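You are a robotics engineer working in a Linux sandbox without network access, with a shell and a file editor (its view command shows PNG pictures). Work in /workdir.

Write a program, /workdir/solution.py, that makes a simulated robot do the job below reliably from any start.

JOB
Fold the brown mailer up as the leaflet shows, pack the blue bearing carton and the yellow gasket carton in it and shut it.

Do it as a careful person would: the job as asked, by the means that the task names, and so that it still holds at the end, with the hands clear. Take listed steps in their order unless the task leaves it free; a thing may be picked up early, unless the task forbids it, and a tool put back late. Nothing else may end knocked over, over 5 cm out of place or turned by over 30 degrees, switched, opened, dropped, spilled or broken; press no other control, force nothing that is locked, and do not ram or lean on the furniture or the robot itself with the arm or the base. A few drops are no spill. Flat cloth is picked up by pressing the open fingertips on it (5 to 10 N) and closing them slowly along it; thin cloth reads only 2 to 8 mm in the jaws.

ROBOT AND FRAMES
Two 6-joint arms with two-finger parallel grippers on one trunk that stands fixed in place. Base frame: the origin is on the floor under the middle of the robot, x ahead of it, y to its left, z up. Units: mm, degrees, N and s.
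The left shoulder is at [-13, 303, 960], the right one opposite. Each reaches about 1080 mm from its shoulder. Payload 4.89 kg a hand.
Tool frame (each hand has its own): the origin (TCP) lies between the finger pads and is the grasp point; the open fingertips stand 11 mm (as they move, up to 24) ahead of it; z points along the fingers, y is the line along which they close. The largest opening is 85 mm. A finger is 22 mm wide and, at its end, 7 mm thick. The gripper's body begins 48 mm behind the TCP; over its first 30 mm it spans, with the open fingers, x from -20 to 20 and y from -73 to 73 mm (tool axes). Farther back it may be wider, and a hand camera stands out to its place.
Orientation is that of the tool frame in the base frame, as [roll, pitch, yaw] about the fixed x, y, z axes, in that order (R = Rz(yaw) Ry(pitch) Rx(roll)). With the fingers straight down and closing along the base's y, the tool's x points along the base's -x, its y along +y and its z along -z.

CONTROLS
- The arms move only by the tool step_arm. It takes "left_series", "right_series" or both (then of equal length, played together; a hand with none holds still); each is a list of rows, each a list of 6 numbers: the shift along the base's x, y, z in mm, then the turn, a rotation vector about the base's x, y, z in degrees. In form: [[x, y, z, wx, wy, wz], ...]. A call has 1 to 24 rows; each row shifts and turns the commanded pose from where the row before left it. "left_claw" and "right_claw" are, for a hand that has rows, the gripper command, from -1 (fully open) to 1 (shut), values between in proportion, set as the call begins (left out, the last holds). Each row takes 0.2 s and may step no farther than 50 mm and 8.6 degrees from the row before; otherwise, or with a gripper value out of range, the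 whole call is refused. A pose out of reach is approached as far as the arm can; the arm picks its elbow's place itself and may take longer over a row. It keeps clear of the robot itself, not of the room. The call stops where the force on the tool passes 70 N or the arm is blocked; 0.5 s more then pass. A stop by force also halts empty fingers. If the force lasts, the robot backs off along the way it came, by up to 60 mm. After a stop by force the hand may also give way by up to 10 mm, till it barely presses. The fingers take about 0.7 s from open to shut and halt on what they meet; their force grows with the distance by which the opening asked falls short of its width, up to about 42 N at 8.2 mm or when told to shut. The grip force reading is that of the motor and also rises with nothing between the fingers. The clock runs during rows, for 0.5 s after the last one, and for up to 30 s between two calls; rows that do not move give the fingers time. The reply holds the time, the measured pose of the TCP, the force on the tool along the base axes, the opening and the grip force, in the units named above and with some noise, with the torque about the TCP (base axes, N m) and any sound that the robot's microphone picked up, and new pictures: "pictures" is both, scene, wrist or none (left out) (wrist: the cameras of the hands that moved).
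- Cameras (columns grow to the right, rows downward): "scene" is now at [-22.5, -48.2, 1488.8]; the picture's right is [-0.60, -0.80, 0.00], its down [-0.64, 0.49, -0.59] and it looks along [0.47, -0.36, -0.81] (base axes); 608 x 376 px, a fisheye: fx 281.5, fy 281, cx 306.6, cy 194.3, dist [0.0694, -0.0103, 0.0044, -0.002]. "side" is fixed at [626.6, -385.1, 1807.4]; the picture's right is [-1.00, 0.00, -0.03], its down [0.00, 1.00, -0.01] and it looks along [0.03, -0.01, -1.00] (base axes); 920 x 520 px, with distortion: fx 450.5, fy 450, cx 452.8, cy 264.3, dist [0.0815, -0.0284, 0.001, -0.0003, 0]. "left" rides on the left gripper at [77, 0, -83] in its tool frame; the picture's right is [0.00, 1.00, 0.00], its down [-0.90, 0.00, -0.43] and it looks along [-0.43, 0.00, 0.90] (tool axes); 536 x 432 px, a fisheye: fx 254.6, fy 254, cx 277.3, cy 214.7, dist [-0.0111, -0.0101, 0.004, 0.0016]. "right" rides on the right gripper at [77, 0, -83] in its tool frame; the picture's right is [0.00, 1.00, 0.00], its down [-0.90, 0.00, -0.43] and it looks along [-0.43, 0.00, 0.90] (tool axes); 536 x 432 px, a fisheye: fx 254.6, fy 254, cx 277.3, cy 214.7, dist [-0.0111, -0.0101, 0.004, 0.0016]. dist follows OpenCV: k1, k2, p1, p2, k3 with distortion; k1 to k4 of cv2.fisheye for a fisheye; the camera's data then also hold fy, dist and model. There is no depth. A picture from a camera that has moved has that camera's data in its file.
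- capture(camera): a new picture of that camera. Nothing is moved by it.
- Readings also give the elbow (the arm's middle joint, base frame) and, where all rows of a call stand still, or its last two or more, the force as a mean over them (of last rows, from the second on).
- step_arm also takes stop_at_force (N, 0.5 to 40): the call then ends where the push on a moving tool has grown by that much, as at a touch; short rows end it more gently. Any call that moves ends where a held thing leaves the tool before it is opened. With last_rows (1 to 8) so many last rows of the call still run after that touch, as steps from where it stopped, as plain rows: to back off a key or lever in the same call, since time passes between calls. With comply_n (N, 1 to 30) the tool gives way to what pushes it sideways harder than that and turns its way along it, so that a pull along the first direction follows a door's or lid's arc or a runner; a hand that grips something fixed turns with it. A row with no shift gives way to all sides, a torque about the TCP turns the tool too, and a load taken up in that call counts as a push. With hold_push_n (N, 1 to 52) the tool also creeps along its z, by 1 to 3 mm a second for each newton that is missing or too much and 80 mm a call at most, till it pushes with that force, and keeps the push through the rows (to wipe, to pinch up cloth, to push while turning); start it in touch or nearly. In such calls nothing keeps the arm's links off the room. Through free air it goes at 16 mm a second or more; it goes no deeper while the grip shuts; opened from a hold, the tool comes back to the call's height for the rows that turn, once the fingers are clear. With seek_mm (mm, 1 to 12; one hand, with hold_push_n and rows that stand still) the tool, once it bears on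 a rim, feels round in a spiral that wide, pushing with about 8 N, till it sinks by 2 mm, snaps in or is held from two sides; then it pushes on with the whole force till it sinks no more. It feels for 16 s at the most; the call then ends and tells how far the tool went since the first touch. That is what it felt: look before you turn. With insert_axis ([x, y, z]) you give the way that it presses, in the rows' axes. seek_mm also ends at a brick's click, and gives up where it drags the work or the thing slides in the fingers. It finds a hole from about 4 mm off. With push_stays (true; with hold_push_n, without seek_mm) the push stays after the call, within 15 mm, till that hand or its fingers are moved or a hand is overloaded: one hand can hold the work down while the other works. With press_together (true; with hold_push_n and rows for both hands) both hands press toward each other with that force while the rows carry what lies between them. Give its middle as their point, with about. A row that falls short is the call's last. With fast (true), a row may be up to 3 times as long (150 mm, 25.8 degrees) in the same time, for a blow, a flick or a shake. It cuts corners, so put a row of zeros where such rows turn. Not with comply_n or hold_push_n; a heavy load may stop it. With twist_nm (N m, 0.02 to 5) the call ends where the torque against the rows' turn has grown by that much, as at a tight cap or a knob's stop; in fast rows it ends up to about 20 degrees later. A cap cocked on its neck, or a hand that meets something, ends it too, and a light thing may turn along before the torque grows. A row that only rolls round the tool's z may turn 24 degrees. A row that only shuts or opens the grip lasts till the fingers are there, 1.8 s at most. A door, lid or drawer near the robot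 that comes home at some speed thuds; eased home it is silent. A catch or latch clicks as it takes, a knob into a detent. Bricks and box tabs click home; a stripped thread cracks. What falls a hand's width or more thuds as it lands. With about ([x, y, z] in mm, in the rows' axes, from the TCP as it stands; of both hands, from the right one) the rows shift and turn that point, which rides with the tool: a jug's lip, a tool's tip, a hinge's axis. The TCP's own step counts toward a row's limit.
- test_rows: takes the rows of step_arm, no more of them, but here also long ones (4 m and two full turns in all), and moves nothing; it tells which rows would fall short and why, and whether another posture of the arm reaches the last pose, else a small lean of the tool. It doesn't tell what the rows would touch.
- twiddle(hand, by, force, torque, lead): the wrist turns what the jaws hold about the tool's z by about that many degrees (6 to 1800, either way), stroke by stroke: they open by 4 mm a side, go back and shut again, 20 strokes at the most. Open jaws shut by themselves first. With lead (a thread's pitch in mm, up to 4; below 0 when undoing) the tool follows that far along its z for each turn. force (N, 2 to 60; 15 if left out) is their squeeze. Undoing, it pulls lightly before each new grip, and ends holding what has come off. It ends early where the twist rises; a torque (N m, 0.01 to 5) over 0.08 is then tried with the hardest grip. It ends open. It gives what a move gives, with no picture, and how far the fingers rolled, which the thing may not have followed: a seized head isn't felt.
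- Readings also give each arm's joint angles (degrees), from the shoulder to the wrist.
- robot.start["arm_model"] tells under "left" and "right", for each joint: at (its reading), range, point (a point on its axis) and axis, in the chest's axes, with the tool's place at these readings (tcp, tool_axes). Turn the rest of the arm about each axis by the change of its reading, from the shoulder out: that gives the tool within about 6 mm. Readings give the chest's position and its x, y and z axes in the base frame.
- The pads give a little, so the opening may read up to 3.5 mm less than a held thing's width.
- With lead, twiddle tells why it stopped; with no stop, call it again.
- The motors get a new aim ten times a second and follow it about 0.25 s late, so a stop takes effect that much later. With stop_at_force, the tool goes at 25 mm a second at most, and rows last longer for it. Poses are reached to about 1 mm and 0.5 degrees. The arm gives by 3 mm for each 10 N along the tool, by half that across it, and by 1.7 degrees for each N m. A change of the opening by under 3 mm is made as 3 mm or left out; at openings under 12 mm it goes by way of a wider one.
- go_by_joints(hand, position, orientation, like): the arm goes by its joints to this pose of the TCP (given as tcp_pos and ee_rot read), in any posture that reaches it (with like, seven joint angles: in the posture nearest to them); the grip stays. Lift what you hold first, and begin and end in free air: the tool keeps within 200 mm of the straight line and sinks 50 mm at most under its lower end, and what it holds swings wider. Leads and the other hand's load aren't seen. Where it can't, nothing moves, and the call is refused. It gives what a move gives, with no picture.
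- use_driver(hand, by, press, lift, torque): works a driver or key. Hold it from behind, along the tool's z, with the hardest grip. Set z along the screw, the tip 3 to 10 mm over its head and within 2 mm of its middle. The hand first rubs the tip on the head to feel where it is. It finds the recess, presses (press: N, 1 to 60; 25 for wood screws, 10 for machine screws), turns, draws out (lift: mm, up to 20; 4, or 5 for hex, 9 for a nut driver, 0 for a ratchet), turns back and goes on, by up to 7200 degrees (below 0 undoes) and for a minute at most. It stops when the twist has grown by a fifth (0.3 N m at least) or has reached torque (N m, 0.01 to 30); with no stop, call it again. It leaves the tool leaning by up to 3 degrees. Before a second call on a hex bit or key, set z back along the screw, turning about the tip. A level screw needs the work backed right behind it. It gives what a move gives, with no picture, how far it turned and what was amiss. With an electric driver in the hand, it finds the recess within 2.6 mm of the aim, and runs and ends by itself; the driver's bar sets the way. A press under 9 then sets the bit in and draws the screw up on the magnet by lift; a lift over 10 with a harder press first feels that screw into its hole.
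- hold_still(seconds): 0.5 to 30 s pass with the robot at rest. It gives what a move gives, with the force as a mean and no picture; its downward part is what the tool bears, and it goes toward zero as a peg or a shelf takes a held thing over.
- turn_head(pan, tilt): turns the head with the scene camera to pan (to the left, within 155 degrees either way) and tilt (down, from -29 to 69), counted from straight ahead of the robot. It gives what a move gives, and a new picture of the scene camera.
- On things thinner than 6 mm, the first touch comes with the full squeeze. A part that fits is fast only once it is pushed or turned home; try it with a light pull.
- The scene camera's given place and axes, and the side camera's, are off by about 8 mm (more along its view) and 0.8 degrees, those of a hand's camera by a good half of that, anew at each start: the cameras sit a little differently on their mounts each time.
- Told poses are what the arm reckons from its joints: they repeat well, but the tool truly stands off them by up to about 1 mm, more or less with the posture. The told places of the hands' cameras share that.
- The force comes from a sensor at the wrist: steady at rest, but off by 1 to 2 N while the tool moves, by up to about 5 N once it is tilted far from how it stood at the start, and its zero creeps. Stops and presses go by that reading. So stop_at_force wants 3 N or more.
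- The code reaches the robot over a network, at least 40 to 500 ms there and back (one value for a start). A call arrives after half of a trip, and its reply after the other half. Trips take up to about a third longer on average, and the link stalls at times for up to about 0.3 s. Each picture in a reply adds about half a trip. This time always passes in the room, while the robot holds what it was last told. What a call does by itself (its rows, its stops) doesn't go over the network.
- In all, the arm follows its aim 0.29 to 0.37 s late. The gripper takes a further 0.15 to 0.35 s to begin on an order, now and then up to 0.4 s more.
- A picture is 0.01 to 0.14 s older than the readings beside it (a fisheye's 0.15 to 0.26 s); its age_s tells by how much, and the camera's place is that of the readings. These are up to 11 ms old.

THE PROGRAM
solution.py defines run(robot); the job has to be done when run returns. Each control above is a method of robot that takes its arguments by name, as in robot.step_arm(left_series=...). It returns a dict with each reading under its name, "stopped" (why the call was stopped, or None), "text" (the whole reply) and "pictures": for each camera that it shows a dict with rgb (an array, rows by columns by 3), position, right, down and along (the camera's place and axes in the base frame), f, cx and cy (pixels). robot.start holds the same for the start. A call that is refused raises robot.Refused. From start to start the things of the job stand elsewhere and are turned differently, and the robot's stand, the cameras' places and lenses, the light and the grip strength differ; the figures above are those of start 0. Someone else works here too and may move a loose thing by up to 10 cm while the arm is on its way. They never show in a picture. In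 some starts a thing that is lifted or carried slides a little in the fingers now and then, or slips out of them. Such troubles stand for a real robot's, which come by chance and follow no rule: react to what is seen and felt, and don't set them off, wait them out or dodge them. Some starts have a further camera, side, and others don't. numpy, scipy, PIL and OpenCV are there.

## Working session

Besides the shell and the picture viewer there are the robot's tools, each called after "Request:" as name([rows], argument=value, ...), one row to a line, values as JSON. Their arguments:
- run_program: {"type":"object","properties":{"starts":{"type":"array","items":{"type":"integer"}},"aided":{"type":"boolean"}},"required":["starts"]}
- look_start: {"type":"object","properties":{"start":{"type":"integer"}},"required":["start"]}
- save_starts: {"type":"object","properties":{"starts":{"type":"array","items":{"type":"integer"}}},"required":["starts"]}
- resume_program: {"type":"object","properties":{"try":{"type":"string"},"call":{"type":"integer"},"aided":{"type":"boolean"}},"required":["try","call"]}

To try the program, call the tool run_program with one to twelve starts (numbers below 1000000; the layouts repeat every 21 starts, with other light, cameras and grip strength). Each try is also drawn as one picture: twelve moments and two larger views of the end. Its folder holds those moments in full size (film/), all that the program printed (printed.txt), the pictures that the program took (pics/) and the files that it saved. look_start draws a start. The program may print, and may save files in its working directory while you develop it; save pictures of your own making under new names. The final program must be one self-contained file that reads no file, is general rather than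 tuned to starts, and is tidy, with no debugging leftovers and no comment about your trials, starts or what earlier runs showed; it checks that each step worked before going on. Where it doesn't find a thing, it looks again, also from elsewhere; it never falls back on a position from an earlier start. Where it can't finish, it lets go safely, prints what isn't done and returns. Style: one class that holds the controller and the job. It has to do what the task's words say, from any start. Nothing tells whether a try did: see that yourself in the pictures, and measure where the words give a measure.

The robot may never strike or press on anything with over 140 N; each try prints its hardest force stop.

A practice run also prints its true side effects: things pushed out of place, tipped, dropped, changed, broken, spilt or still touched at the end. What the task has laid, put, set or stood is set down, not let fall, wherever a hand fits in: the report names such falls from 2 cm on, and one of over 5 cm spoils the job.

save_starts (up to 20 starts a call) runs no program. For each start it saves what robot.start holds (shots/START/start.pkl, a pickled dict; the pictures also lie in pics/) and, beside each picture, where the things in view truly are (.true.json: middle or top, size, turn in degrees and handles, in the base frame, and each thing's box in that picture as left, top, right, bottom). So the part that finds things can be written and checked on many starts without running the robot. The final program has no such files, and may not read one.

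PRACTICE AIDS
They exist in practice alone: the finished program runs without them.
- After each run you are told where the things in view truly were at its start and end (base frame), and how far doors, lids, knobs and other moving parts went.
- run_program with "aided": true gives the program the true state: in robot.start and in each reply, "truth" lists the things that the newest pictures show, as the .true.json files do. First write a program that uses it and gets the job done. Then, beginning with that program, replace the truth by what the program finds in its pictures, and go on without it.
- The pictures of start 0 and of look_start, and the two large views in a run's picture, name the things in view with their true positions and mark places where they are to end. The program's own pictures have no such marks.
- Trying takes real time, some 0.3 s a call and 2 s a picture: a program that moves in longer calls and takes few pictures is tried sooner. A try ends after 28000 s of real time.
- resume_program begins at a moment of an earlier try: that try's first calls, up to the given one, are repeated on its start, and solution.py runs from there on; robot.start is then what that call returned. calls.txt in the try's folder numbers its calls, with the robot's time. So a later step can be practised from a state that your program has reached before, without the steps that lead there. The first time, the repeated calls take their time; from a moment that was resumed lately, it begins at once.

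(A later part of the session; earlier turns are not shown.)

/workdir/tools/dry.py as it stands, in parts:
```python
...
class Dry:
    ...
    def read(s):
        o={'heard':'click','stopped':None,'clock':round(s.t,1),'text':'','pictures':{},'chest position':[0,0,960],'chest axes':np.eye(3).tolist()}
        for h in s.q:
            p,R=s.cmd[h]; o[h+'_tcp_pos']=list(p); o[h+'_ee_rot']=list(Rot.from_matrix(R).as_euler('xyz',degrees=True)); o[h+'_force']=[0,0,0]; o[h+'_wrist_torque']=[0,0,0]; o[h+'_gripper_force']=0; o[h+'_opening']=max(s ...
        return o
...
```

```bash
cd /workdir && sed -n 360,700p src/d_job.py; cat src/dev.py; cat tmp/e_full.py; cat tools/mk.sh
```

```text
        return LEFT if (self.cartons[thing][1] > -220 if thing in self.cartons else thing == "blue") else RIGHT

    def grasp(self, hand, thing, known):
        """The pose, width and lean for taking a carton: clear of the mailer's walls, across its short way and upright, if it can be."""
        options, walls = [], self.outline()
        walls = walls[walls[:, 2] > self.top + 25]
        for quarter, lean in itertools.product(range(4), range(0, 36, 3)):
            bearing, width = known["yaw"] + 90 * quarter, SIZES[thing][1 - quarter % 2]
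            axes = downward(bearing, lean)
            place = np.array([known["x"], known["y"], self.top + 4.5 + 11 * sin(lean)]) - reach(width) * axes[:, 2]
            roll = abs(wrap(bearing - self.homeward(hand, place)))
            if self.stretch(hand, (place + 60 * Z, axes)) < 905 and roll < 140:
                cramped = (np.abs((walls - place) @ axes) < GRIPPER).all(1).any()
                options.append((200 * cramped + 100 * (width > 60) + lean + roll / 60, (place, axes), width, lean))
        if not options:
            raise RuntimeError(f"the {thing} carton is out of reach")
        return min(options, key=lambda option: option[0])[1:]

    def pick(self, hand, thing, known):
        """Take a carton from the table. Gives the pose in which it was gripped, and its pose."""
        for _ in range(4):
            (place, axes), width, lean = self.grasp(hand, thing, known)
            self.move(hand, self.swing(hand, place + 55 * Z, bearing_of(axes), lean), 85, rest=2)
            seen = self.fit_carton(self.picture(hand), thing, (known["x"], known["y"]), self.top)
            if not seen or np.hypot(seen["x"] - known["x"], seen["y"] - known["y"]) > 20:
                known = self.find_carton(hand, thing)
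                continue
            known = {**seen, "yaw": known["yaw"] + wrap(seen["yaw"] - known["yaw"], 90)}
            low, width, _ = self.grasp(hand, thing, known)
            if np.trace(low[1].T @ axes) < 2.9:
                continue
            self.move(hand, [(low[0] + 35 * Z, low[1])])
            if not self.move(hand, [low], mm=5, stop_at_force=6):
                self.grip(hand, min(width + 8, 85))
                if abs(self.grip(hand, width - 2.7) - width) < 1.8:
                    self.held = hand, width
                    if self.carry([(low[0] + 12 * Z, low[1])]):
                        return low, known
            self.grip(hand, 85)
            self.rise(hand, low[0][2] + 60)
            known = self.find_carton(hand, thing)
        raise RuntimeError(f"the {thing} carton could not be taken")

    def carry(self, way, mm=30, **options):
        """Move the hand that holds a carton. Tells whether it still does; if not, it has been lifted clear."""
        hand, width = self.held
        stopped = self.move(hand, way, mm=mm, laden=True, **options)
        if self.reading[hand + "_opening"] < width - 1.9 or "left the tool" in str(stopped):
            self.held = None
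            self.grip(hand, width + 6)
            self.rise(hand, self.top + 130)
        return self.held is not None

    def set_down(self, depth):
        """Lower the held carton till it stands, by that much at most, and open the jaws a little."""
        hand, width = self.held
        place, axes = self.aim[hand]
        self.move(hand, [(place - depth * Z, axes)], mm=2, laden=True, stop_at_force=3)
        self.grip(hand, min(width + 6, 85))
        self.held = None

    def set_aside(self, thing):
        """Move a carton to a free place that its hand reaches upright, unless it lies at such a place."""
        hand = self.hand_for(thing)
        self.park(OTHER[hand])
        known = self.find_carton(hand, thing)
        _, width, lean = self.grasp(hand, thing, known)
        if not (self.in_the_way(self.cartons[thing]) or lean or width > 60):
            return
        (place, axes), known = self.pick(hand, thing, known)
        start = np.array([known["x"], known["y"], 0])
        goal = self.free_spot(hand, start[:2], self.swept() + [(other, 90) for name, other in self.cartons.items() if name != thing])
        turn = wrap(self.homeward(hand, goal) - bearing_of(axes)) * (self.held[1] < 60)
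        if self.carry([(start + k * (np.r_[goal, 0] - start) + turned(Z, k * turn) @ (place - start) + 12 * Z, turned(Z, k * turn) @ axes)
                       for k in (0.25, 0.5, 0.75, 1)]):
            self.set_down(15)
            self.cartons[thing] = goal
            self.grip(hand, 85)
            self.rise(hand, self.top + 100)
        else:
            self.find_carton(hand, thing)

    def stow(self, thing, x):
        """Carry the held carton low over the table, then over the mailer's wall, and put it in. Tells whether it was held throughout."""
        hand, width = self.held
        beside = self.tips((-200 if hand == LEFT else 200, -12, 15), tool(-Z, -Y), width)
        over = self.tips((x, -12, 90), tool(-Z, -Y), width)
        if not (self.carry(self.swing(hand, beside[0], self.yaw - 90)) and self.carry([self.shifted(beside, (0, 0, 75)), over], rest=2)):
            return False
        view = self.picture(hand)
        slid = self.slid(view, thing)
        if not self.recognise(view):
            self.locate(hand, self.yaw - 90, distance=300, lean=20, ahead=0)
        return self.put_in(x, np.clip(3 + slid, -25, 12))

    def put_in(self, x, y):
        """Set the held carton down at that place in the mailer and draw the hand out. Tells whether it was held till it stood."""
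        hand, width = self.held
        low = self.tips((x, y, 2 * SKIN + 4.5), tool(-Z, -Y), width)
        if not self.carry([self.backed(low, self.aim[hand][0][2] - low[0][2]), self.backed(low, 25)], 20):
            return False
        self.set_down(28)
        self.move(hand, [self.backed(low, 75), self.shifted(low, (0, -12, 100))], mm=25)
        return True

    def regain(self, hand, thing, corners):
        """Take up a carton that has fallen into the mailer, as far as the jaws fit round it there. Tells whether they hold it."""
        (x, y), span, width = corners.mean(0), np.ptp(corners[:, 0]), SIZES[thing][1]
        if abs(x) > 45 or span > 72:
            return False
        low = self.tips((x, np.clip(y, -25, 12), 2 * SKIN + 8), tool(-Z, -Y), width)
        self.move(hand, [self.shifted(low, (0, -12, 100)), self.backed(low, 75)], span + 8, rest=2)
        self.move(hand, [low], mm=5, stop_at_force=4)
        self.back_off(hand, 1.5)
        if abs(self.grip(hand, width - 2.7) - width) < 1.8:
            self.held = hand, width
            return self.carry([self.backed(self.aim[hand], 25)], 10)
        self.move(hand, [self.backed(low, 100)], width + 6, mm=15)
        return False

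    def inspect(self, hand, thing):
        """The x and y of a carton's corners in the mailer's frame, or None if it isn't seen in there."""
        view = self.locate(hand, self.yaw - 90, ["lid", "tuck"], 290, 14, 0)
        place = self.spot(view, thing)
        if place is None or np.linalg.norm(place - self.origin[:2]) > 90:
            self.notice_cartons(view, [thing])
            return None
        floor = self.top + 2 * SKIN
        known = (self.fit_carton(view, thing, place, floor) or self.fit_carton(view, thing, place, floor + SIZES["blue"][2])
                 or {"x": place[0], "y": place[1], "yaw": self.yaw + 90})
        corners = np.c_[SOLIDS[thing]["base"][0], np.zeros(4)] @ turned(Z, known["yaw"]).T + (known["x"], known["y"], 0)
        return (corners - self.origin) @ turned(Z, self.yaw)[:, :2]

    def pack(self, thing, x):
        """Put a carton in the mailer. Gives the hand that did it, and the carton's corners."""
        for _ in range(6):
            hand = self.hand_for(thing)
            self.park(OTHER[hand])
            known = self.find_carton(hand, thing)
            _, width, lean = self.grasp(hand, thing, known)
            if lean or width > 60:
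                self.set_aside(thing)
                continue
            self.pick(hand, thing, known)
            stowed = self.stow(thing, x)
            corners = self.inspect(hand, thing)
            if corners is not None and not stowed:
                if self.regain(hand, thing, corners):
                    self.put_in(x, 3)
                corners = self.inspect(hand, thing)
            if corners is not None:
                return hand, corners
        raise RuntimeError(f"the {thing} carton could not be put in")

    def pack_both(self):
        """The jaws fit in only near the middle, so the first carton is pushed aside; if it won't go, the second is set on it."""
        self.locate(RIGHT, self.yaw - 90, ["lid", "tuck"], 300, 20, 0)
        hand, corners = self.pack("blue", 17)
        side = 1 if corners[:, 0].mean() > 0 else -1
        for _ in range(3):
            near, far = min(side * corners[:, 0]), max(side * corners[:, 0])
            if far > 64:
                break
            self.nudge(hand, side, side * near, side * (near + 67 - far))
            corners = self.inspect(hand, "blue")
            if corners is None:
                raise RuntimeError("the blue carton is no longer seen in the mailer")
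        self.pack("yellow", side * (-21 if min(side * corners[:, 0]) > 8 else 21))

    def nudge(self, hand, side, start, end):
        """Push a carton along the mailer's floor toward that side, its near face from x = start to end."""
        def behind(x, height):
            return self.tips((x - side * 7.5, 3, height), tool(-Z, -Y))

        self.move(hand, [self.shifted(behind(start - side * 7, 110), (0, -12, 0)), behind(start - side * 7, 85)], 0, rest=2)
        self.move(hand, [behind(start - side * 7, 8)], mm=25)
        self.move(hand, [behind(end, 8)], mm=6, rest=1)
        self.move(hand, [behind(end - side * 5, 12), behind(end - side * 5, 100)])

    # ------------------------------------------------------------------ shutting

    def wing_sweep(self, side, angle, opening=55):
        axes = tool((-side * cos(33), -sin(33), 0), Y)
        radius = np.interp(angle, [0, 90, 125], [43, 42, 40])
        return self.on_lid_flap((side * WING_X, LID_Y + 62, 0), side * X, angle, radius, axes, opening)

    def wing_squeeze(self, side, opening, gap):
        axes = tool((-side * cos(33), -sin(33), 0), Y)
        return self.tips((side * 50, LID_Y + 62, opening / 2 - gap), axes, opening, "lid")

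    def flatten_wing(self, hand, side, shut):
        """Roll a wing over and squeeze it onto the lid, so that it will spring back to a right angle only."""
        behind = self.wing_sweep(side, -20)
        clear = self.backed(behind, 40)
        self.move(hand, self.swing(hand, self.shifted(clear, (side * 45, -75, 20))[0], self.yaw + 90 + 90 * side), 55)
        self.move(hand, [self.shifted(clear, (side * 20, -10, 0)), clear, behind])
        for angles in ((0, 15, 30, 45), (60, 75, 90), (105, 115, 125)):
            self.move(hand, [self.wing_sweep(side, a) for a in angles], mm=10, rest=1)
        for opening, gap in ((36, 4), (20, 1), (shut, 0)):
            self.move(hand, [self.wing_squeeze(side, opening, gap)], opening, mm=4, rest=1)
        self.fold[SIDES[side] + " wing"] = 175

    def tilt_lid(self, end):
        way = []
        for self.fold["lid"] in np.linspace(self.fold["lid"], end, 5)[1:]:
            way.append(self.wing_squeeze(-1, 4, 0))
        self.move(LEFT, way, rest=1)

    def free_wing(self, hand, side):
        self.move(hand, [self.wing_squeeze(side, 72, 7)], 72, mm=8, rest=2)
        self.back_off(hand, 70)
        self.fold[SIDES[side] + " wing"] = 92

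    def square_wing(self):
        """Push the left wing back from inside: held flat for so long, it has kept more than a right angle."""
        def inside(x):
            return self.tips((x, LID_Y + 46, 40), tool((0, -sin(42), -cos(42)), -X), 0, "lid")

        clear = self.backed(inside(-33), 75)
        self.move(LEFT, self.swing(LEFT, self.shifted(clear, (-110, -60, 110))[0], self.yaw + 180), 0)
        self.move(LEFT, [self.shifted(clear, (-40, -30, 25)), clear])
        self.move(LEFT, [inside(-33)], mm=15)
        self.move(LEFT, [inside(-68)], mm=8, rest=2)
        self.move(LEFT, [inside(-56), self.backed(inside(-56), 75)], mm=15)
        self.move(LEFT, [self.shifted(self.aim[LEFT], (-140, -20, 30))])

    def tuck_sweep(self, angle, radius=33, opening=50):
        lean = np.interp(angle, [0, 45, TUCK], [8, 10, TUCK_LEAN]) if opening == 0 else TUCK_LEAN
        axes = tool((0, -cos(lean), sin(lean)), X)
        return self.on_lid_flap((10, TUCK_Y, 0), Y, angle, radius, axes, opening)

    def roll_tuck(self):
        """Fold the tuck flap over, ending with the jaws across the corner that it makes with the lid."""
        behind = self.tuck_sweep(-30, 50, 0)
        self.move(RIGHT, [self.shifted(self.aim[RIGHT], (10, 0, 90))])
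        self.move(RIGHT, self.swing(RIGHT, behind[0] + 35 * Z, self.yaw), 0)
        self.move(RIGHT, [behind])
        for steps in (((-15, 45), (0, 45), (15, 45), (30, 45), (45, 44)), ((60, 42), (75, 40), (90, 40), (100, 40))):
            self.move(RIGHT, [self.tuck_sweep(*step, 0) for step in steps], mm=10, rest=1)
        self.move(RIGHT, [self.tuck_sweep(a, 42, 0) for a in (80, 60, 40)], mm=12)
        self.move(RIGHT, [self.tuck_sweep(35, 44)], 50, mm=8, rest=2)
        for steps in (((50, 42), (65, 40), (80, 38)), ((92, 36), (102, 34), (TUCK, 33))):
            self.move(RIGHT, [self.tuck_sweep(*step) for step in steps], mm=10, rest=1)
        self.move(RIGHT, [self.tuck_sweep(TUCK, 33, 32 / cos(TUCK_LEAN))], 32 / cos(TUCK_LEAN), mm=2, rest=2)
        self.fold["tuck"] = TUCK

    def lower_lid(self, end):
        way = []
        for self.fold["lid"] in np.linspace(self.fold["lid"], end, int((end - self.fold["lid"]) / 4) + 2)[1:]:
            way.append(self.tuck_sweep(TUCK, 33, 32 / cos(TUCK_LEAN)))
        self.move(RIGHT, way, rest=1)

    def press_lid(self):
        """Turn the hand upright about the fingertip that lies on the lid, which frees the tuck flap, and press the lid home.

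        Tells whether a light touch then finds the lid level with the walls.
        """
        opening, way = 32 / cos(TUCK_LEAN), []
        start = self.fold["lid"]
        for self.fold["lid"], lean in [*zip(np.linspace(start, 73, 7), np.linspace(start - TUCK_LEAN, 0, 7)), (78, 0), (84, 0), (90, 0)]:
            slant = self.fold["lid"] - lean
            tip = np.array([10, LID_Y + 83, 0]) + opening / 2 * np.array([0, sin(slant), cos(slant)])
            way.append(self.tips(tip, tool((0, -cos(slant), sin(slant)), X), opening, "lid"))
        self.move(RIGHT, way[1:7], rest=1)
        self.move(RIGHT, way[7:], mm=3)
        self.fold["tuck"] = 90
        for depth in (4, 7, 10):
            self.move(RIGHT, [self.backed(way[-1], -depth)], mm=3, rest=3)
            self.move(RIGHT, [self.backed(way[-1], 20)], mm=10, rest=2)
            self.move(RIGHT, [self.backed(way[-1], -4)], mm=4, stop_at_force=3)
            proud = self.measured(RIGHT)[0][2] - way[-1][0][2]
            if proud < 5:
                break
        self.back_off(RIGHT, 70, mm=15)
        return proud < 5

    def fold_flaps(self):
        """Fold in the lid's wings and its tuck flap, which the right hand keeps holding. Tells whether all three are seen folded."""
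        flaps = ["left wing", "right wing", "tuck"]
        self.park(LEFT)
        self.retake_front(OVER_RIGHT, 190, ["lid", *flaps])
        if np.linalg.norm(self.origin - self.work_place(90)) > 30 or abs(wrap(self.yaw + 90)) > 6:
            self.carry_mailer(90, -90)
        self.flatten_wing(LEFT, -1, 4)
        self.tilt_lid(8)
        self.let_go(RIGHT)
        self.flatten_wing(RIGHT, 1, 12)
        self.free_wing(RIGHT, 1)
        self.tilt_lid(24)
        self.roll_tuck()
        self.free_wing(LEFT, -1)
        view = self.locate(LEFT, self.yaw - 135, (), 400, 42)
        return not any(self.sticks_out(view, {flap: angle}) for flap in flaps for angle in (0, 45))

    def shut(self):
        """Fold the lid's flaps, lead them into the mailer and press the lid home."""
        for _ in range(2):
            if self.fold_flaps():
                break
            self.let_go(RIGHT, 70)
            self.park(RIGHT)
            self.fold.update(lid=8, tuck=65)
        else:
            raise RuntimeError("the lid's flaps do not stay folded")
        self.square_wing()
        self.park(LEFT)
        self.lower_lid(68)
        level = self.press_lid()
        view = self.locate(RIGHT, self.yaw - 50, (), 260, 45, 0)
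        self.park(RIGHT)
        if not level or self.sticks_out(view, {"lid": 50, "tuck": 55}):
            raise RuntimeError("the lid does not stay shut")

    # ------------------------------------------------------------------ the job

    def give_up(self):
        """Set down what is held, let go of the mailer and take both hands away."""
        with contextlib.suppress(RuntimeError, self.robot.Refused):
            if self.held:
                self.set_down(self.aim[self.held[0]][0][2] - self.top)
        for hand in self.aim:
            with contextlib.suppress(RuntimeError, self.robot.Refused):
                if self.top and self.aim[hand][0][2] < self.top + 200:
                    self.let_go(hand, np.clip(self.reading[hand + "_opening"] + 20, 44, 85))
                    self.park(hand)

    def work(self):
        steps = [(self.survey, "finding the things"), (self.touch_table, "feeling the table"),
                 (self.raise_front, "folding the front wall"), (self.raise_back, "folding the back wall"),
                 (self.fold_sides, "folding the side walls"), (self.pack_both, "packing the cartons"), (self.shut, "shutting the lid")]
        while steps:
            try:
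                steps[0][0]()
            except Exception as error:
                self.give_up()
                return print(f"Stopped: {error}. Not done: {', '.join(name for _, name in steps)}.")
            del steps[0]
        print("The mailer is folded, packed and shut.")



np.set_printoptions(precision=1, suppress=True, linewidth=200)
import os, sys
NAMES = {'blue': 'blue bearing carton', 'yellow': 'yellow gasket carton', 'mailer': 'brown mailer'}
def short(n): return ''.join(w[0] for w in n.split())
def truename(c): return 'brown mailer ' + {'front': 'front wall', 'back': 'back wall', 'tuck': 'tuck flap'}.get(c, c.replace('wing', 'lid wing').replace('outer', 'outer wall').replace('inner', 'inner wall').replace('top', 'wall top'))
class Counted:
    def __init__(s, r): s.r = r; s.n = 0; s.start = r.start; s.Refused = r.Refused
    def __getattr__(s, k):
        f = getattr(s.r, k)
        def g(*a, **kw): s.n += 1; return f(*a, **kw)
        return g
KEEP = 'aim top edge ends cartons held pinch origin yaw fold mounts calibrated green light reading'.split()
class Dev(MailerPacker):
    """logs; with aided runs, compares with the truth"""
    notes = (); shots = 0
    def __init__(s, robot):
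        super().__init__(Counted(robot)); s.T = {}; s.fresh = set(); s.pushing = False
        for n in s.notes: s.wrapped(n)
    def wrapped(s, n):
        f = getattr(s, n)
        def g(*a, **k):
            r = f(*a, **k); s.note(n + str(a or '').replace(' ', '')); return r
        setattr(s, n, g)
    def take(s, o):
        t = o.get('truth') or []
        if isinstance(t, dict): t = t.get('things', t)
        for k in t: s.T[k['name']] = k
        s.fresh = {k['name'] for k in t}
    def picture(s, hand):
        o = s.robot.capture(camera=hand); s.take(o); s.shots += 1
        return s.classify({**o['pictures'][hand], 'hand': hand})
    def say(s, *a):
        with open('log.txt', 'a') as f: print('c%d' % s.robot.n, *a, file=f)
    def who(s):
        f = sys._getframe(2); n = []
        while f: n.append(f.f_code.co_name); f = f.f_back
        return [k for k in n if k not in ('move', 'locate', 'recognise', 'g', 'grip', 'back_off', 'look', 'rise', 'carry', 'check_aim')][0]
    def off(s, thing, k):
        m = s.T.get(NAMES[thing])
        if not m or NAMES[thing] not in s.fresh: return '(%.0f %.0f %.0f)' % (k['x'], k['y'], k['yaw'])
        return '(%.0f %.0f %.0f) err %.1f %.1f %.1f' % (*m['centre'][:2], m['yaw'], k['x'] - m['centre'][0], k['y'] - m['centre'][1], wrap(k['yaw'] - m['yaw'], {'mailer': 360, 'blue': 90, 'yellow': 180}[thing]))
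    def fit(s, views, thing, known, spread, *a):
        r = super().fit(views, thing, known, spread, *a); s.last = r; s.shares = getattr(s, 'shares', []) + ['%.2f' % r[1]]; return r
    def recognise(s, view, loose=()):
        b = s.believed(); s.shares = []; r = super().recognise(view, loose); k = s.believed()
        s.say('#%d' % s.shots, s.who(), view['hand'][0], *s.shares, s.off('mailer', k), 'moved %.1f %.1f %.1f' % (k['x'] - b['x'], k['y'] - b['y'], k['yaw'] - b['yaw']),
              *['%s=%.0f/%.0f' % (short(c), k.get(c, 0), s.T.get(truename(c), {}).get('now', -99) if truename(c) in s.fresh else -99) for c in loose])
        return r
    def fit_carton(s, view, thing, *a):
        s.shares = []; r = super().fit_carton(view, thing, *a); s.say('#%d' % s.shots, s.who(), thing, *s.shares, r and s.off(thing, r)); return r
    def votes(self, view, angles):
        believed, other = (silhouette("mailer", {**self.believed(), **change}, eye(view, self.mounts)[0], MAP[0, 0], CELL, MAP.shape[:2]) for change in ({}, angles))
        v = self.mapped([view], "mailer", self.top)[other > cv2.dilate(believed, np.ones((3, 3)))]; return '%d/%d' % (v.sum(), len(v))
    def sticks_out(s, view, angles):
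        r = super().sticks_out(view, angles); s.say('  sticks', *map(short, angles), s.votes(view, angles), r); return r
    def slid(s, *a): r = super().slid(*a); s.say('  slid', r, a[1], 'grip', s.reading[s.held[0] + '_opening'], s.reading[s.held[0] + '_gripper_force']); return r
    def give_up(s):
        import traceback; s.say('GIVING UP', *[l.split(', in ')[-1] for l in traceback.format_exc().splitlines() if 'File' in l], traceback.format_exc()[-120:]); s.note('stuck'); super().give_up()
    def survey(s): super().survey(); s.say('survey top %.1f edge %.0f' % (s.top, s.edge), s.ends, s.off('mailer', s.believed()), s.cartons)
    def touch_table(s): super().touch_table(); s.say('touched %.1f' % s.top)
    def calibrate(s): s.shares = []; super().calibrate(); s.say('calibrated', *s.shares, np.array(list(s.mounts.values())), 'edge %.1f' % s.edge, s.off('mailer', s.believed()))
    def check_aim(s, hand):
        p, R = s.commanded(hand); q, Q = s.aim[hand]
        a = np.degrees(Rotation.from_matrix(R @ Q.T).magnitude()); d = np.linalg.norm(p - q)
        if (d > 4.5 or a > 3.5) and not s.pushing: s.say('  OFF', s.who(), hand[0], p - q, round(a, 1), np.array(s.reading[hand + '_force']))
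        super().check_aim(hand)
    def move(s, hand, way, opening=None, **kw):
        s.pushing = 'hold_push_n' in kw
        r = super().move(hand, way, opening, **kw)
        if 'stop_at_force' in kw and s.who() in ('press_lid', 'regain'): s.say('  touch', s.who(), bool(r), '%.1f' % (s.measured(hand)[0][2] - way[-1][0][2]))
        if r and 'as much as was asked' not in r: s.say('  STOP', s.who(), hand, r[:70])
        for k, v in s.reading.items():
            if not k.startswith(('left_', 'right_', 'clock', 'chest', 'head', 'stopped', 'truth', 'text', 'pictures', 'hardest press', 'stops so far')) and 'joints allow' not in k: s.say('  KEY', s.who(), k[:60], str(v)[:70])
        return r
    def note(s, tag, cam='scene'):
        s.take(s.robot.capture(camera=cam)); m = s.T.get('brown mailer', {}); Q = turned(Z, s.yaw or 0)
        F = lambda h: ' '.join('%.0f' % v for v in Q.T @ np.array(s.reading[h + '_force']))
        ang = ' '.join('%s=%.0f' % (short(k[13:]), t['now']) for k, t in sorted(s.T.items()) if abs(t.get('now', 0)) > 1.5 and k in s.fresh and abs(t['now'] - 90) > .9)
        s.say(tag, *(['%.0f' % v for v in m['centre']] + ['y%.0f' % m['yaw'], 'T%d' % m['tilt']] if 'brown mailer' in s.fresh else ['-']), ang, '|L', F(LEFT), '%.1f' % s.reading['left_opening'], '|R', F(RIGHT), '%.1f' % s.reading['right_opening'])
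        s.dump(tag)
    def dump(s, tag):
        import pickle
        d = {k: getattr(s, k) for k in KEEP}; d['reading'] = {k: v for k, v in s.reading.items() if k.startswith(('left_', 'right_', 'clock'))}
        with open('states.pkl', 'ab') as f: pickle.dump((s.robot.n, tag, d), f)
    def restore(s, n, text):
        import pickle, base64
        s.__dict__.update(pickle.loads(base64.b64decode(text))); s.robot.n = n; return s
    def go(s, *steps):
        try:
            for n in steps or ['work']: getattr(s, n)()
        except Exception as e:
            import traceback; s.say('FAILED', traceback.format_exc()[-500:]); print('FAILED', repr(e))
        s.note('end')
def run(robot):
    Dev.notes=('raise_front','raise_back','fold_ear','roll_side','lock_side','fold_sides','pack_both','roll_tuck','lower_lid','press_lid')
    Dev(robot).go()
#!/bin/sh
cd /workdir; cat src/a_head.py src/b_motion.py src/c_vision.py src/d_job.py src/dev.py tmp/e.py > solution.py
```

```bash
cd /workdir && sed -i 's/proud < 5/proud < 8/' src/d_job.py && grep -n "proud" src/d_job.py && cp tmp/e_full.py tmp/e.py && sh tools/mk.sh && python3 -c "import ast;ast.parse(open('solution.py').read())" && rm -rf tmp/src_058 && cp -r src tmp/src_058; cat tools/sum.py; cat tools/dry2.py | head -80
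```

```text
630:            proud = self.measured(RIGHT)[0][2] - way[-1][0][2]
631:            if proud < 8:
634:        return proud < 8
"""sum.py RUN: the unusual lines of each try's log"""
import sys,glob,re,os
for d in sorted(glob.glob(f'/workdir/runs/{sys.argv[1]}_start*'),key=lambda d:int(d.split('start')[-1])):
    L=open(d+'/log.txt').read().splitlines(); out=[]; info=[]
    for l in L:
        w=l.split(); l=l.replace('np.float64','')
        if 'KEY seat_tabs heard' in l or 'OFF seat' in l or 'OFF drag' in l or 'OFF raise_back r' in l: continue
        if re.search('STOP|KEY|OFF|GIVING|FAILED|stuck|True|None',l): out.append(l[:170]); continue
        if w[1]=='slid' and abs(float(w[2]))>5: out.append(l)
        if w[1]=='calibrated': info.append('edge '+l.split('edge ')[1].split()[0])
        m=re.search(r'err (\S+) (\S+) (\S+)',l); mv=re.search(r'moved (\S+) (\S+) (\S+)',l)
        if w[1][0]=='#':
            sh=[float(v) for v in w[4:7] if re.fullmatch(r'\d\.\d\d',v)]
            big=m and 'edge' in ' '.join(info) and max(abs(float(m[1])),abs(float(m[2])),3*abs(float(m[3])))>3.5 and w[2]!='find_carton'
            far=mv and w[2]!='lay_out' and max(abs(float(mv[1])),abs(float(mv[2])),3*abs(float(mv[3])))>12
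            if big or far or (sh and max(sh)<(.8 if w[3] in 'lr' else .65)): out.append(l[:170])
        g=lambda k:(re.search(r' %s=(\S+)'%k,l) or [0,'90'])[1]
        if w[1].startswith('fold_ear(1,1'): info.append('bw%s e%s'%(g('bw'),g('rbe')))
        if w[1].startswith('fold_ear(-1,1'): info.append('e%s'%g('lbe'))
        if w[1].startswith('roll_side'): info.append('roll%s/%s'%((g('rwt'),g('riw')) if '(1' in w[1] else (g('lwt'),g('liw'))))
        if w[1].startswith('lower_lid'): info.append('tops%s/%s lid%s tf%s w%s'%(g('rwt'),g('lwt'),g('l'),g('tf'),g('rlw')))
        if w[1]=='press_lid': info.append('end l%s tf%s'%(g('l'),g('tf')))
    n=lambda k:sum(k in l for l in L)
    print('==',d.split('start')[-1],*info,'drags',n(' lay_out '),'picks',n(' pick '),'seats',n('OFF seat'),open(d+'/printed.txt').read().strip()[-70:].replace('The mailer is folded, packed and shut.','OK'))
    for l in out[:int(os.environ.get('N',8))]: print('   ',l)
"""kinematic dry run of the whole job with faked sight: python3 tools/dry2.py layout[:edge] ..."""
import sys; sys.path[:0]=['/workdir/tools','/workdir']
from dry import *
import solution as S, glob, json
EDGE=json.load(open('/workdir/tmp/edges.json'))
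class Fake(S.MailerPacker):
    def note(s,*a): pass
    def sticks_out(s,*a): return False
    def slid(s,*a): return 0
    def picture(s,hand): return {'hand':hand}
    def recognise(s,v,loose=()): return True
    def notice_cartons(s,v): pass
    def survey(s):
        s.rise('left',1100); s.rise('right',1100)
        for side in S.SIDES: s.look(S.SIDES[side],np.array([800,-260-side*260,750]),470,lean=20)
        m=s.T['brown mailer']; s.top=740.; s.edge=s.robot.edge; s.ends=s.E[1:]; s.origin=np.array([*m['centre'][:2],740.]); s.yaw=m['yaw']
        s.cartons={k:np.array(s.T[S.NAMES[k]]['centre'][:2]) for k in S.SIZES}; s.cy={k:s.T[S.NAMES[k]]['yaw'] for k in S.SIZES}
    def fit(s,v,t,k,*a): return {**s.mounts,**k},1
    def measure_edge(s,v): pass
    def spot(s,v,t): return s.cartons[t]
    def fit_carton(s,v,t,p,h): return {'x':p[0],'y':p[1],'yaw':s.cy[t]}
    def inspect(s,hand,thing):
        s.locate(hand,s.yaw-90,[],290,14,0); return np.array([[s.cx-26,0],[s.cx+26,0]])
    def stow(s,t,x): super().stow(t,x); s.cx=x; return True
    def nudge(s,h,side,a,b): super().nudge(h,side,a,b); s.cx+=b-a
    def set_down(s,d):
        h=s.held[0]; super().set_down(d); R=s.aim[h][1]; s.cy[s.thing]+=np.degrees(np.arctan2(R[1,0],R[0,0]))-s.b0
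    def pick(s,h,t,k):
        r=super().pick(h,t,k); R=r[0][1]; s.thing=t; s.b0=np.degrees(np.arctan2(R[1,0],R[0,0])); s.log.append('pick %s lean%.0f w%d'%(t,np.degrees(np.arccos(min(1,-R[2,2]))),s.held[1])); return r
    def grip(s,h,w):
        r=super().grip(h,w)
        if sys._getframe(1).f_code.co_name=='pick' and w<80 and abs(w-round(w))>.1: s.robot.w[h]=w+2.5; s.reading[h+'_opening']=r=w+2.5
        return max(r,2.6)
    def move(s,h,way,opening=None,**k):
        r=super().move(h,way,opening,**k)
        if sys._getframe(1).f_code.co_name=='touch_table' and 'hold_push_n' in k:
            r=super().move(h,[(np.array([*s.aim[h][0][:2],764]),s.aim[h][1])]); s.reading['left_force']=[0,0,5.5]
        return r
    def carry_mailer(s,p,t): s.robot.held=s.aim['right']; super().carry_mailer(p,t); s.robot.held=None
    def drag(s,g,t):
        y=s.yaw; m=s.middle(); r=super().drag(g,t); d=s.middle()-m; s.origin=s.origin-.07*d; s.log.append('drag %.0f/%.0f %.0fmm'%(s.yaw-y,t,np.linalg.norm(d))); return r
def go(k,edge=None,upto=None,quiet=False):
    T={}
    for f in glob.glob(f'/workdir/shots/{k}/pics/*.true.json'):
        for t in json.load(open(f))['things']: T[t['name']]=t
    E=EDGE[str(k)]; r=Dry(edge or E[0]); st=pickle.load(open(f'/workdir/shots/{k}/start.pkl','rb'))
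    for h in r.q: r.cmd[h]=(np.array(st[h+'_tcp_pos']),r.cmd[h][1]); r.q[h]=A[h].ik(*r.cmd[h],np.array(st[h+'_joint angles'])[[0,1,3,4,5,6]],200)[0]
    r.start=r.read(); x=Fake(r); x.T=T; x.E=E; x.log=[]; r.x=x
    for n in('survey','touch_table','lay_out','raise_front','raise_back','fold_sides','pack_both','shut'):
        getattr(x,n)()
        if not quiet: r.report(n)
        if n==upto: break
    if quiet:
        print(k,'edge',r.edge,'t%.0f'%r.t,*['%s err%.0f jump%.0f gap%.0f margin%.0f'%(h[0],-v[0],-v[1],v[3],v[6:].min()) for h,v in r.m.items()],x.log)
    else: print(x.log)
if __name__=='__main__':
    for a in sys.argv[1:]:
        k,_,e=a.partition(':'); go(int(k),int(e) if e else None,os.environ.get('UPTO'),bool(os.environ.get('Q')))
```

Request:
run_program(starts=[100,101,102,103,104,105,106,107,108,109,110,119], aided=true)

```text
start 100: the program ran to its end; ended at 678 s after 333 calls; force stops 0; side effects: none; picture: runs/058_start100/film.png
truly, at the start (base frame, mm): brown mailer middle [807.0, -353.0, 741.0], turned -107.0 degrees; blue bearing carton middle [777.0, 7.0, 749.0], turned 70.0 degrees; brown mailer inside top [811.0, -354.0, 743.0], turned -107.0 degrees; yellow gasket carton middle [915.0, -623.0, 750.0], turned 18.0 degrees; brown mailer left front ear middle [758.0, -218.0, 741.0], turned to -0.0 degrees (shut 90.0, open 0.0); brown mailer right front ear middle [691.0, -438.0, 741.0], turned to -0.0 degrees (shut 90.0, open 0.0); brown mailer left inner wall middle [863.0, -167.0, 741.0], turned to 0.0 degrees (shut 90.0, open 0.0); brown mailer left wall top middle [853.0, -200.0, 741.0], turned to 0.0 degrees (shut 90.0, open 0.0); brown mailer right inner wall middle [750.0, -539.0, 741.0],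 turned to 0.0 degrees (shut 90.0, open 0.0); brown mailer right wall top middle [760.0, -506.0, 741.0], turned to 0.0 degrees (shut 90.0, open 0.0); brown mailer left outer wall middle [843.0, -233.0, 741.0], turned to -0.0 degrees (shut 90.0, open 0.0); brown mailer right outer wall middle [771.0, -473.0, 741.0], turned to -0.0 degrees (shut 90.0, open 0.0); brown mailer front wall middle [723.0, -327.0, 741.0], turned to 0.0 degrees (shut 90.0, open 0.0)
truly, at the end (base frame, mm): brown mailer middle [733.0, -128.0, 741.0], turned -89.0 degrees; blue bearing carton middle [729.0, -169.0, 752.0], turned 90.0 degrees; brown mailer inside top [737.0, -128.0, 743.0], turned -89.0 degrees; yellow gasket carton middle [729.0, -107.0, 753.0], turned 1.0 degrees; brown mailer right wall top middle [734.0, -218.0, 805.0], turned to 88.3 degrees (shut 90.0, open 0.0); brown mailer right front ear middle [702.0, -218.0, 772.0], turned to 89.5 degrees (shut 90.0, open 0.0); brown mailer right outer wall middle [734.0, -221.0, 773.0], turned to 89.6 degrees (shut 90.0, open 0.0); brown mailer right inner wall middle [734.0, -214.0, 774.0], turned to 91.0 degrees (shut 90.0, open 0.0); brown mailer right lid wing middle [735.0, -210.0, 779.0], turned to 89.2 degrees (shut 90.0, open 0.0)
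truly, parts that move: brown mailer left front ear turns from 90 (shut) to 0 (open) degrees: -0 at the start, -0 to 171.1 on the way, 89.5 at the end; brown mailer right front ear turns from 90 (shut) to 0 (open) degrees: -0 at the start, -0 to 170.5 on the way, 89.5 at the end; brown mailer left inner wall turns from 90 (shut) to 0 (open) degrees: 0 at the start, 0 to 107.7 on the way, 93.4 at the end; brown mailer left wall top turns from 90 (shut) to 0 (open) degrees: 0 at the start, 0 to 99 on the way, 86 at the end; brown mailer right inner wall turns from 90 (shut) to 0 (open) degrees: 0 at the start, 0 to 109.1 on the way, 91 at the end; brown mailer right wall top turns from 90 (shut) to 0 (open) degrees: 0 at the start, 0 to 98.6 on the way, 88.3 at the end; brown mailer left outer wall turns from 90 (shut) to 0 (open) degrees: -0 at the start, -0 to 90.5 on the way, 89.6 at the end; brown mailer right outer wall turns from 90 (shut) to 0 (open) degrees: -0 at the start, -0 to 90.5 on the way, 89.6 at the end
The mailer is folded, packed and shut.

start 101: the program ran to its end; ended at 144 s after 70 calls; force stops 0; side effects: none; picture: runs/058_start101/film.png
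truly, at the start (base frame, mm): brown mailer middle [734.0, -297.0, 741.0], turned -107.0 degrees; blue bearing carton middle [871.0, 95.0, 749.0], turned -140.0 degrees; brown mailer inside top [738.0, -298.0, 743.0], turned -107.0 degrees; yellow gasket carton middle [705.0, -637.0, 750.0], turned -29.0 degrees; brown mailer right front ear middle [617.0, -380.0, 741.0], turned to -0.0 degrees (shut 90.0, open 0.0); brown mailer right inner wall middle [676.0, -482.0, 741.0], turned to 0.0 degrees (shut 90.0, open 0.0); brown mailer right wall top middle [687.0, -449.0, 741.0], turned to 0.0 degrees (shut 90.0, open 0.0); brown mailer right outer wall middle [697.0, -416.0, 741.0], turned to -0.0 degrees (shut 90.0, open 0.0); brown mailer front wall middle [651.0, -270.0, 741.0], turned to 0.0 degrees (shut 90.0, open 0.0); brown mailer left front ear middle [686.0, -161.0, 741.0], turned to -0.0 degrees (shut 90.0, open 0.0); brown mailer right back ear middle [783.0, -432.0, 741.0], turned to 0.0 degrees (shut 90.0, open 0.0); brown mailer left inner wall middle [792.0, -111.0, 741.0], turned to 0.0 degrees (shut 90.0, open 0.0); brown mailer left wall top middle [782.0, -144.0, 741.0], turned to 0.0 degrees (shut 90.0, open 0.0); brown mailer left outer wall middle [772.0, -177.0, 741.0], turned to -0.0 degrees (shut 90.0, open 0.0); brown mailer back wall middle [819.0, -323.0, 741.0], turned to -0.0 degrees (shut 90.0, open 0.0); brown mailer right lid wing middle [870.0, -449.0, 741.0], turned to 0.0 degrees (shut 90.0, open 0.0)
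truly, at the end (base frame, mm): brown mailer middle [659.0, -126.0, 742.0], turned -92.0 degrees; blue bearing carton middle [903.0, 140.0, 749.0], turned -108.0 degrees; brown mailer inside top [663.0, -126.0, 743.0], turned -92.0 degrees; yellow gasket carton middle [705.0, -637.0, 750.0], turned -29.0 degrees; brown mailer back wall middle [747.0, -129.0, 742.0], turned to -0.0 degrees (shut 90.0, open 0.0); brown mailer left back ear middle [749.0, -14.0, 742.0], turned to 0.0 degrees (shut 90.0, open 0.0); brown mailer left outer wall middle [663.0, -1.0, 741.0], turned to -0.0 degrees (shut 90.0, open 0.0); brown mailer left wall top middle [664.0, 34.0, 742.0], turned to 0.3 degrees (shut 90.0, open 0.0); brown mailer front wall middle [572.0, -124.0, 742.0], turned to 0.0 degrees (shut 90.0, open 0.0); brown mailer lid middle [834.0, -131.0, 741.0], turned to -0.0 degrees (shut 90.0, open 0.0); brown mailer left lid wing middle [837.0, -26.0, 742.0], turned to 0.0 degrees (shut 90.0, open 0.0); brown mailer left front ear middle [576.0, -9.0, 742.0], turned to 0.0 degrees (shut 90.0, open 0.0); brown mailer left inner wall middle [665.0, 68.0, 742.0], turned to 0.0 degrees (shut 90.0, open 0.0); brown mailer right back ear middle [743.0, -244.0, 742.0], turned to 0.0 degrees (shut 90.0, open 0.0); brown mailer right outer wall middle [656.0, -251.0, 742.0], turned to 0.0 degrees (shut 90.0, open 0.0); brown mailer right lid wing middle [831.0, -236.0, 742.0], turned to 0.0 degrees (shut 90.0, open 0.0)
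truly, parts that move: brown mailer right front ear turns from 90 (shut) to 0 (open) degrees: -0 at the start, -0 to -0 on the way, 0 at the end; brown mailer right inner wall turns from 90 (shut) to 0 (open) degrees: 0 at the start, 0 to 0 on the way, 0 at the end; brown mailer right wall top turns from 90 (shut) to 0 (open) degrees: 0 at the start, 0 to 0 on the way, 0 at the end; brown mailer right outer wall turns from 90 (shut) to 0 (open) degrees: -0 at the start, -0 to -0 on the way, 0 at the end; brown mailer front wall turns from 90 (shut) to 0 (open) degrees: 0 at the start, 0 to 0 on the way, 0 at the end; brown mailer left front ear turns from 90 (shut) to 0 (open) degrees: -0 at the start, -0 to -0 on the way, 0 at the end; brown mailer right back ear turns from 90 (shut) to 0 (open) degrees: 0 at the start, 0 to 0 on the way, 0 at the end; brown mailer left inner wall turns from 90 (shut) to 0 (open) degrees: 0 at the start, 0 to 0 on the way, 0 at the end
Stopped: the left hand fell short: row 15 (row 15: the arm would meet the other arm; short by 30.0 mm and 7.0 degrees). Not done: folding the front wall, folding the back wall, folding the side walls, packing the cartons, shutting the lid.

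start 102: the program ran to its end; ended at 794 s after 352 calls; force stops 0; side effects: none; picture: runs/058_start102/film.png
truly, at the start (base frame, mm): brown mailer middle [867.0, -258.0, 741.0], turned 52.0 degrees; blue bearing carton middle [736.0, 40.0, 749.0], turned 32.0 degrees; brown mailer inside top [864.0, -256.0, 743.0], turned 52.0 degrees; yellow gasket carton middle [696.0, -512.0, 750.0], turned -150.0 degrees; brown mailer tuck flap middle [663.0, -102.0, 741.0], turned to -0.0 degrees (shut 90.0, open 0.0); brown mailer left inner wall middle [749.0, -412.0, 741.0], turned to 0.0 degrees (shut 90.0, open 0.0); brown mailer right lid wing middle [792.0, -68.0, 741.0], turned to 0.0 degrees (shut 90.0, open 0.0); brown mailer lid middle [729.0, -152.0, 741.0], turned to -0.0 degrees (shut 90.0, open 0.0); brown mailer left wall top middle [770.0, -385.0, 741.0], turned to 0.0 degrees (shut 90.0, open 0.0); brown mailer left back ear middle [728.0, -297.0, 741.0], turned to 0.0 degrees (shut 90.0, open 0.0); brown mailer left outer wall middle [791.0, -357.0, 741.0], turned to -0.0 degrees (shut 90.0, open 0.0); brown mailer left lid wing middle [664.0, -235.0, 741.0], turned to 0.0 degrees (shut 90.0, open 0.0); brown mailer right back ear middle [868.0, -114.0, 741.0], turned to 0.0 degrees (shut 90.0, open 0.0); brown mailer back wall middle [797.0, -204.0, 741.0], turned to -0.0 degrees (shut 90.0, open 0.0); brown mailer left front ear middle [866.0, -402.0, 741.0], turned to -0.0 degrees (shut 90.0, open 0.0); brown mailer right outer wall middle [943.0, -159.0, 741.0], turned to -0.0 degrees (shut 90.0, open 0.0)
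truly, at the end (base frame, mm): brown mailer middle [680.0, -125.0, 741.0], turned -89.0 degrees; blue bearing carton middle [681.0, -166.0, 752.0], turned 90.0 degrees; brown mailer inside top [684.0, -125.0, 743.0], turned -89.0 degrees; yellow gasket carton middle [679.0, -104.0, 753.0], turned -179.0 degrees; brown mailer right wall top middle [681.0, -215.0, 805.0], turned to 89.4 degrees (shut 90.0, open 0.0); brown mailer right front ear middle [649.0, -215.0, 772.0], turned to 89.5 degrees (shut 90.0, open 0.0); brown mailer right outer wall middle [681.0, -218.0, 773.0], turned to 89.6 degrees (shut 90.0, open 0.0); brown mailer right inner wall middle [681.0, -211.0, 774.0], turned to 89.9 degrees (shut 90.0, open 0.0); brown mailer right lid wing middle [682.0, -206.0, 779.0], turned to 92.3 degrees (shut 90.0, open 0.0)
truly, parts that move: brown mailer tuck flap turns from 90 (shut) to 0 (open) degrees: -0 at the start, -3.7 to 117.5 on the way, 88.2 at the end; brown mailer left inner wall turns from 90 (shut) to 0 (open) degrees: 0 at the start, 0 to 107.2 on the way, 91.8 at the end; brown mailer right lid wing turns from 90 (shut) to 0 (open) degrees: 0 at the start, 0 to 166 on the way, 92.3 at the end; brown mailer lid turns from 90 (shut) to 0 (open) degrees: -0 at the start, -23.4 to 91.4 on the way, 91.4 at the end; brown mailer left wall top turns from 90 (shut) to 0 (open) degrees: 0 at the start, 0 to 99.1 on the way, 87.6 at the end; brown mailer left back ear turns from 90 (shut) to 0 (open) degrees: 0 at the start, -76.9 to 160.6 on the way, 89.5 at the end; brown mailer left outer wall turns from 90 (shut) to 0 (open) degrees: -0 at the start, -0 to 90.5 on the way, 89.6 at the end; brown mailer left lid wing turns from 90 (shut) to 0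 (open) degrees: 0 at the start, 0 to 172 on the way, 92.9 at the end
The mailer is folded, packed and shut.

start 103: the program ran to its end; ended at 814 s after 359 calls; force stops 0; side effects: none; picture: runs/058_start103/film.png
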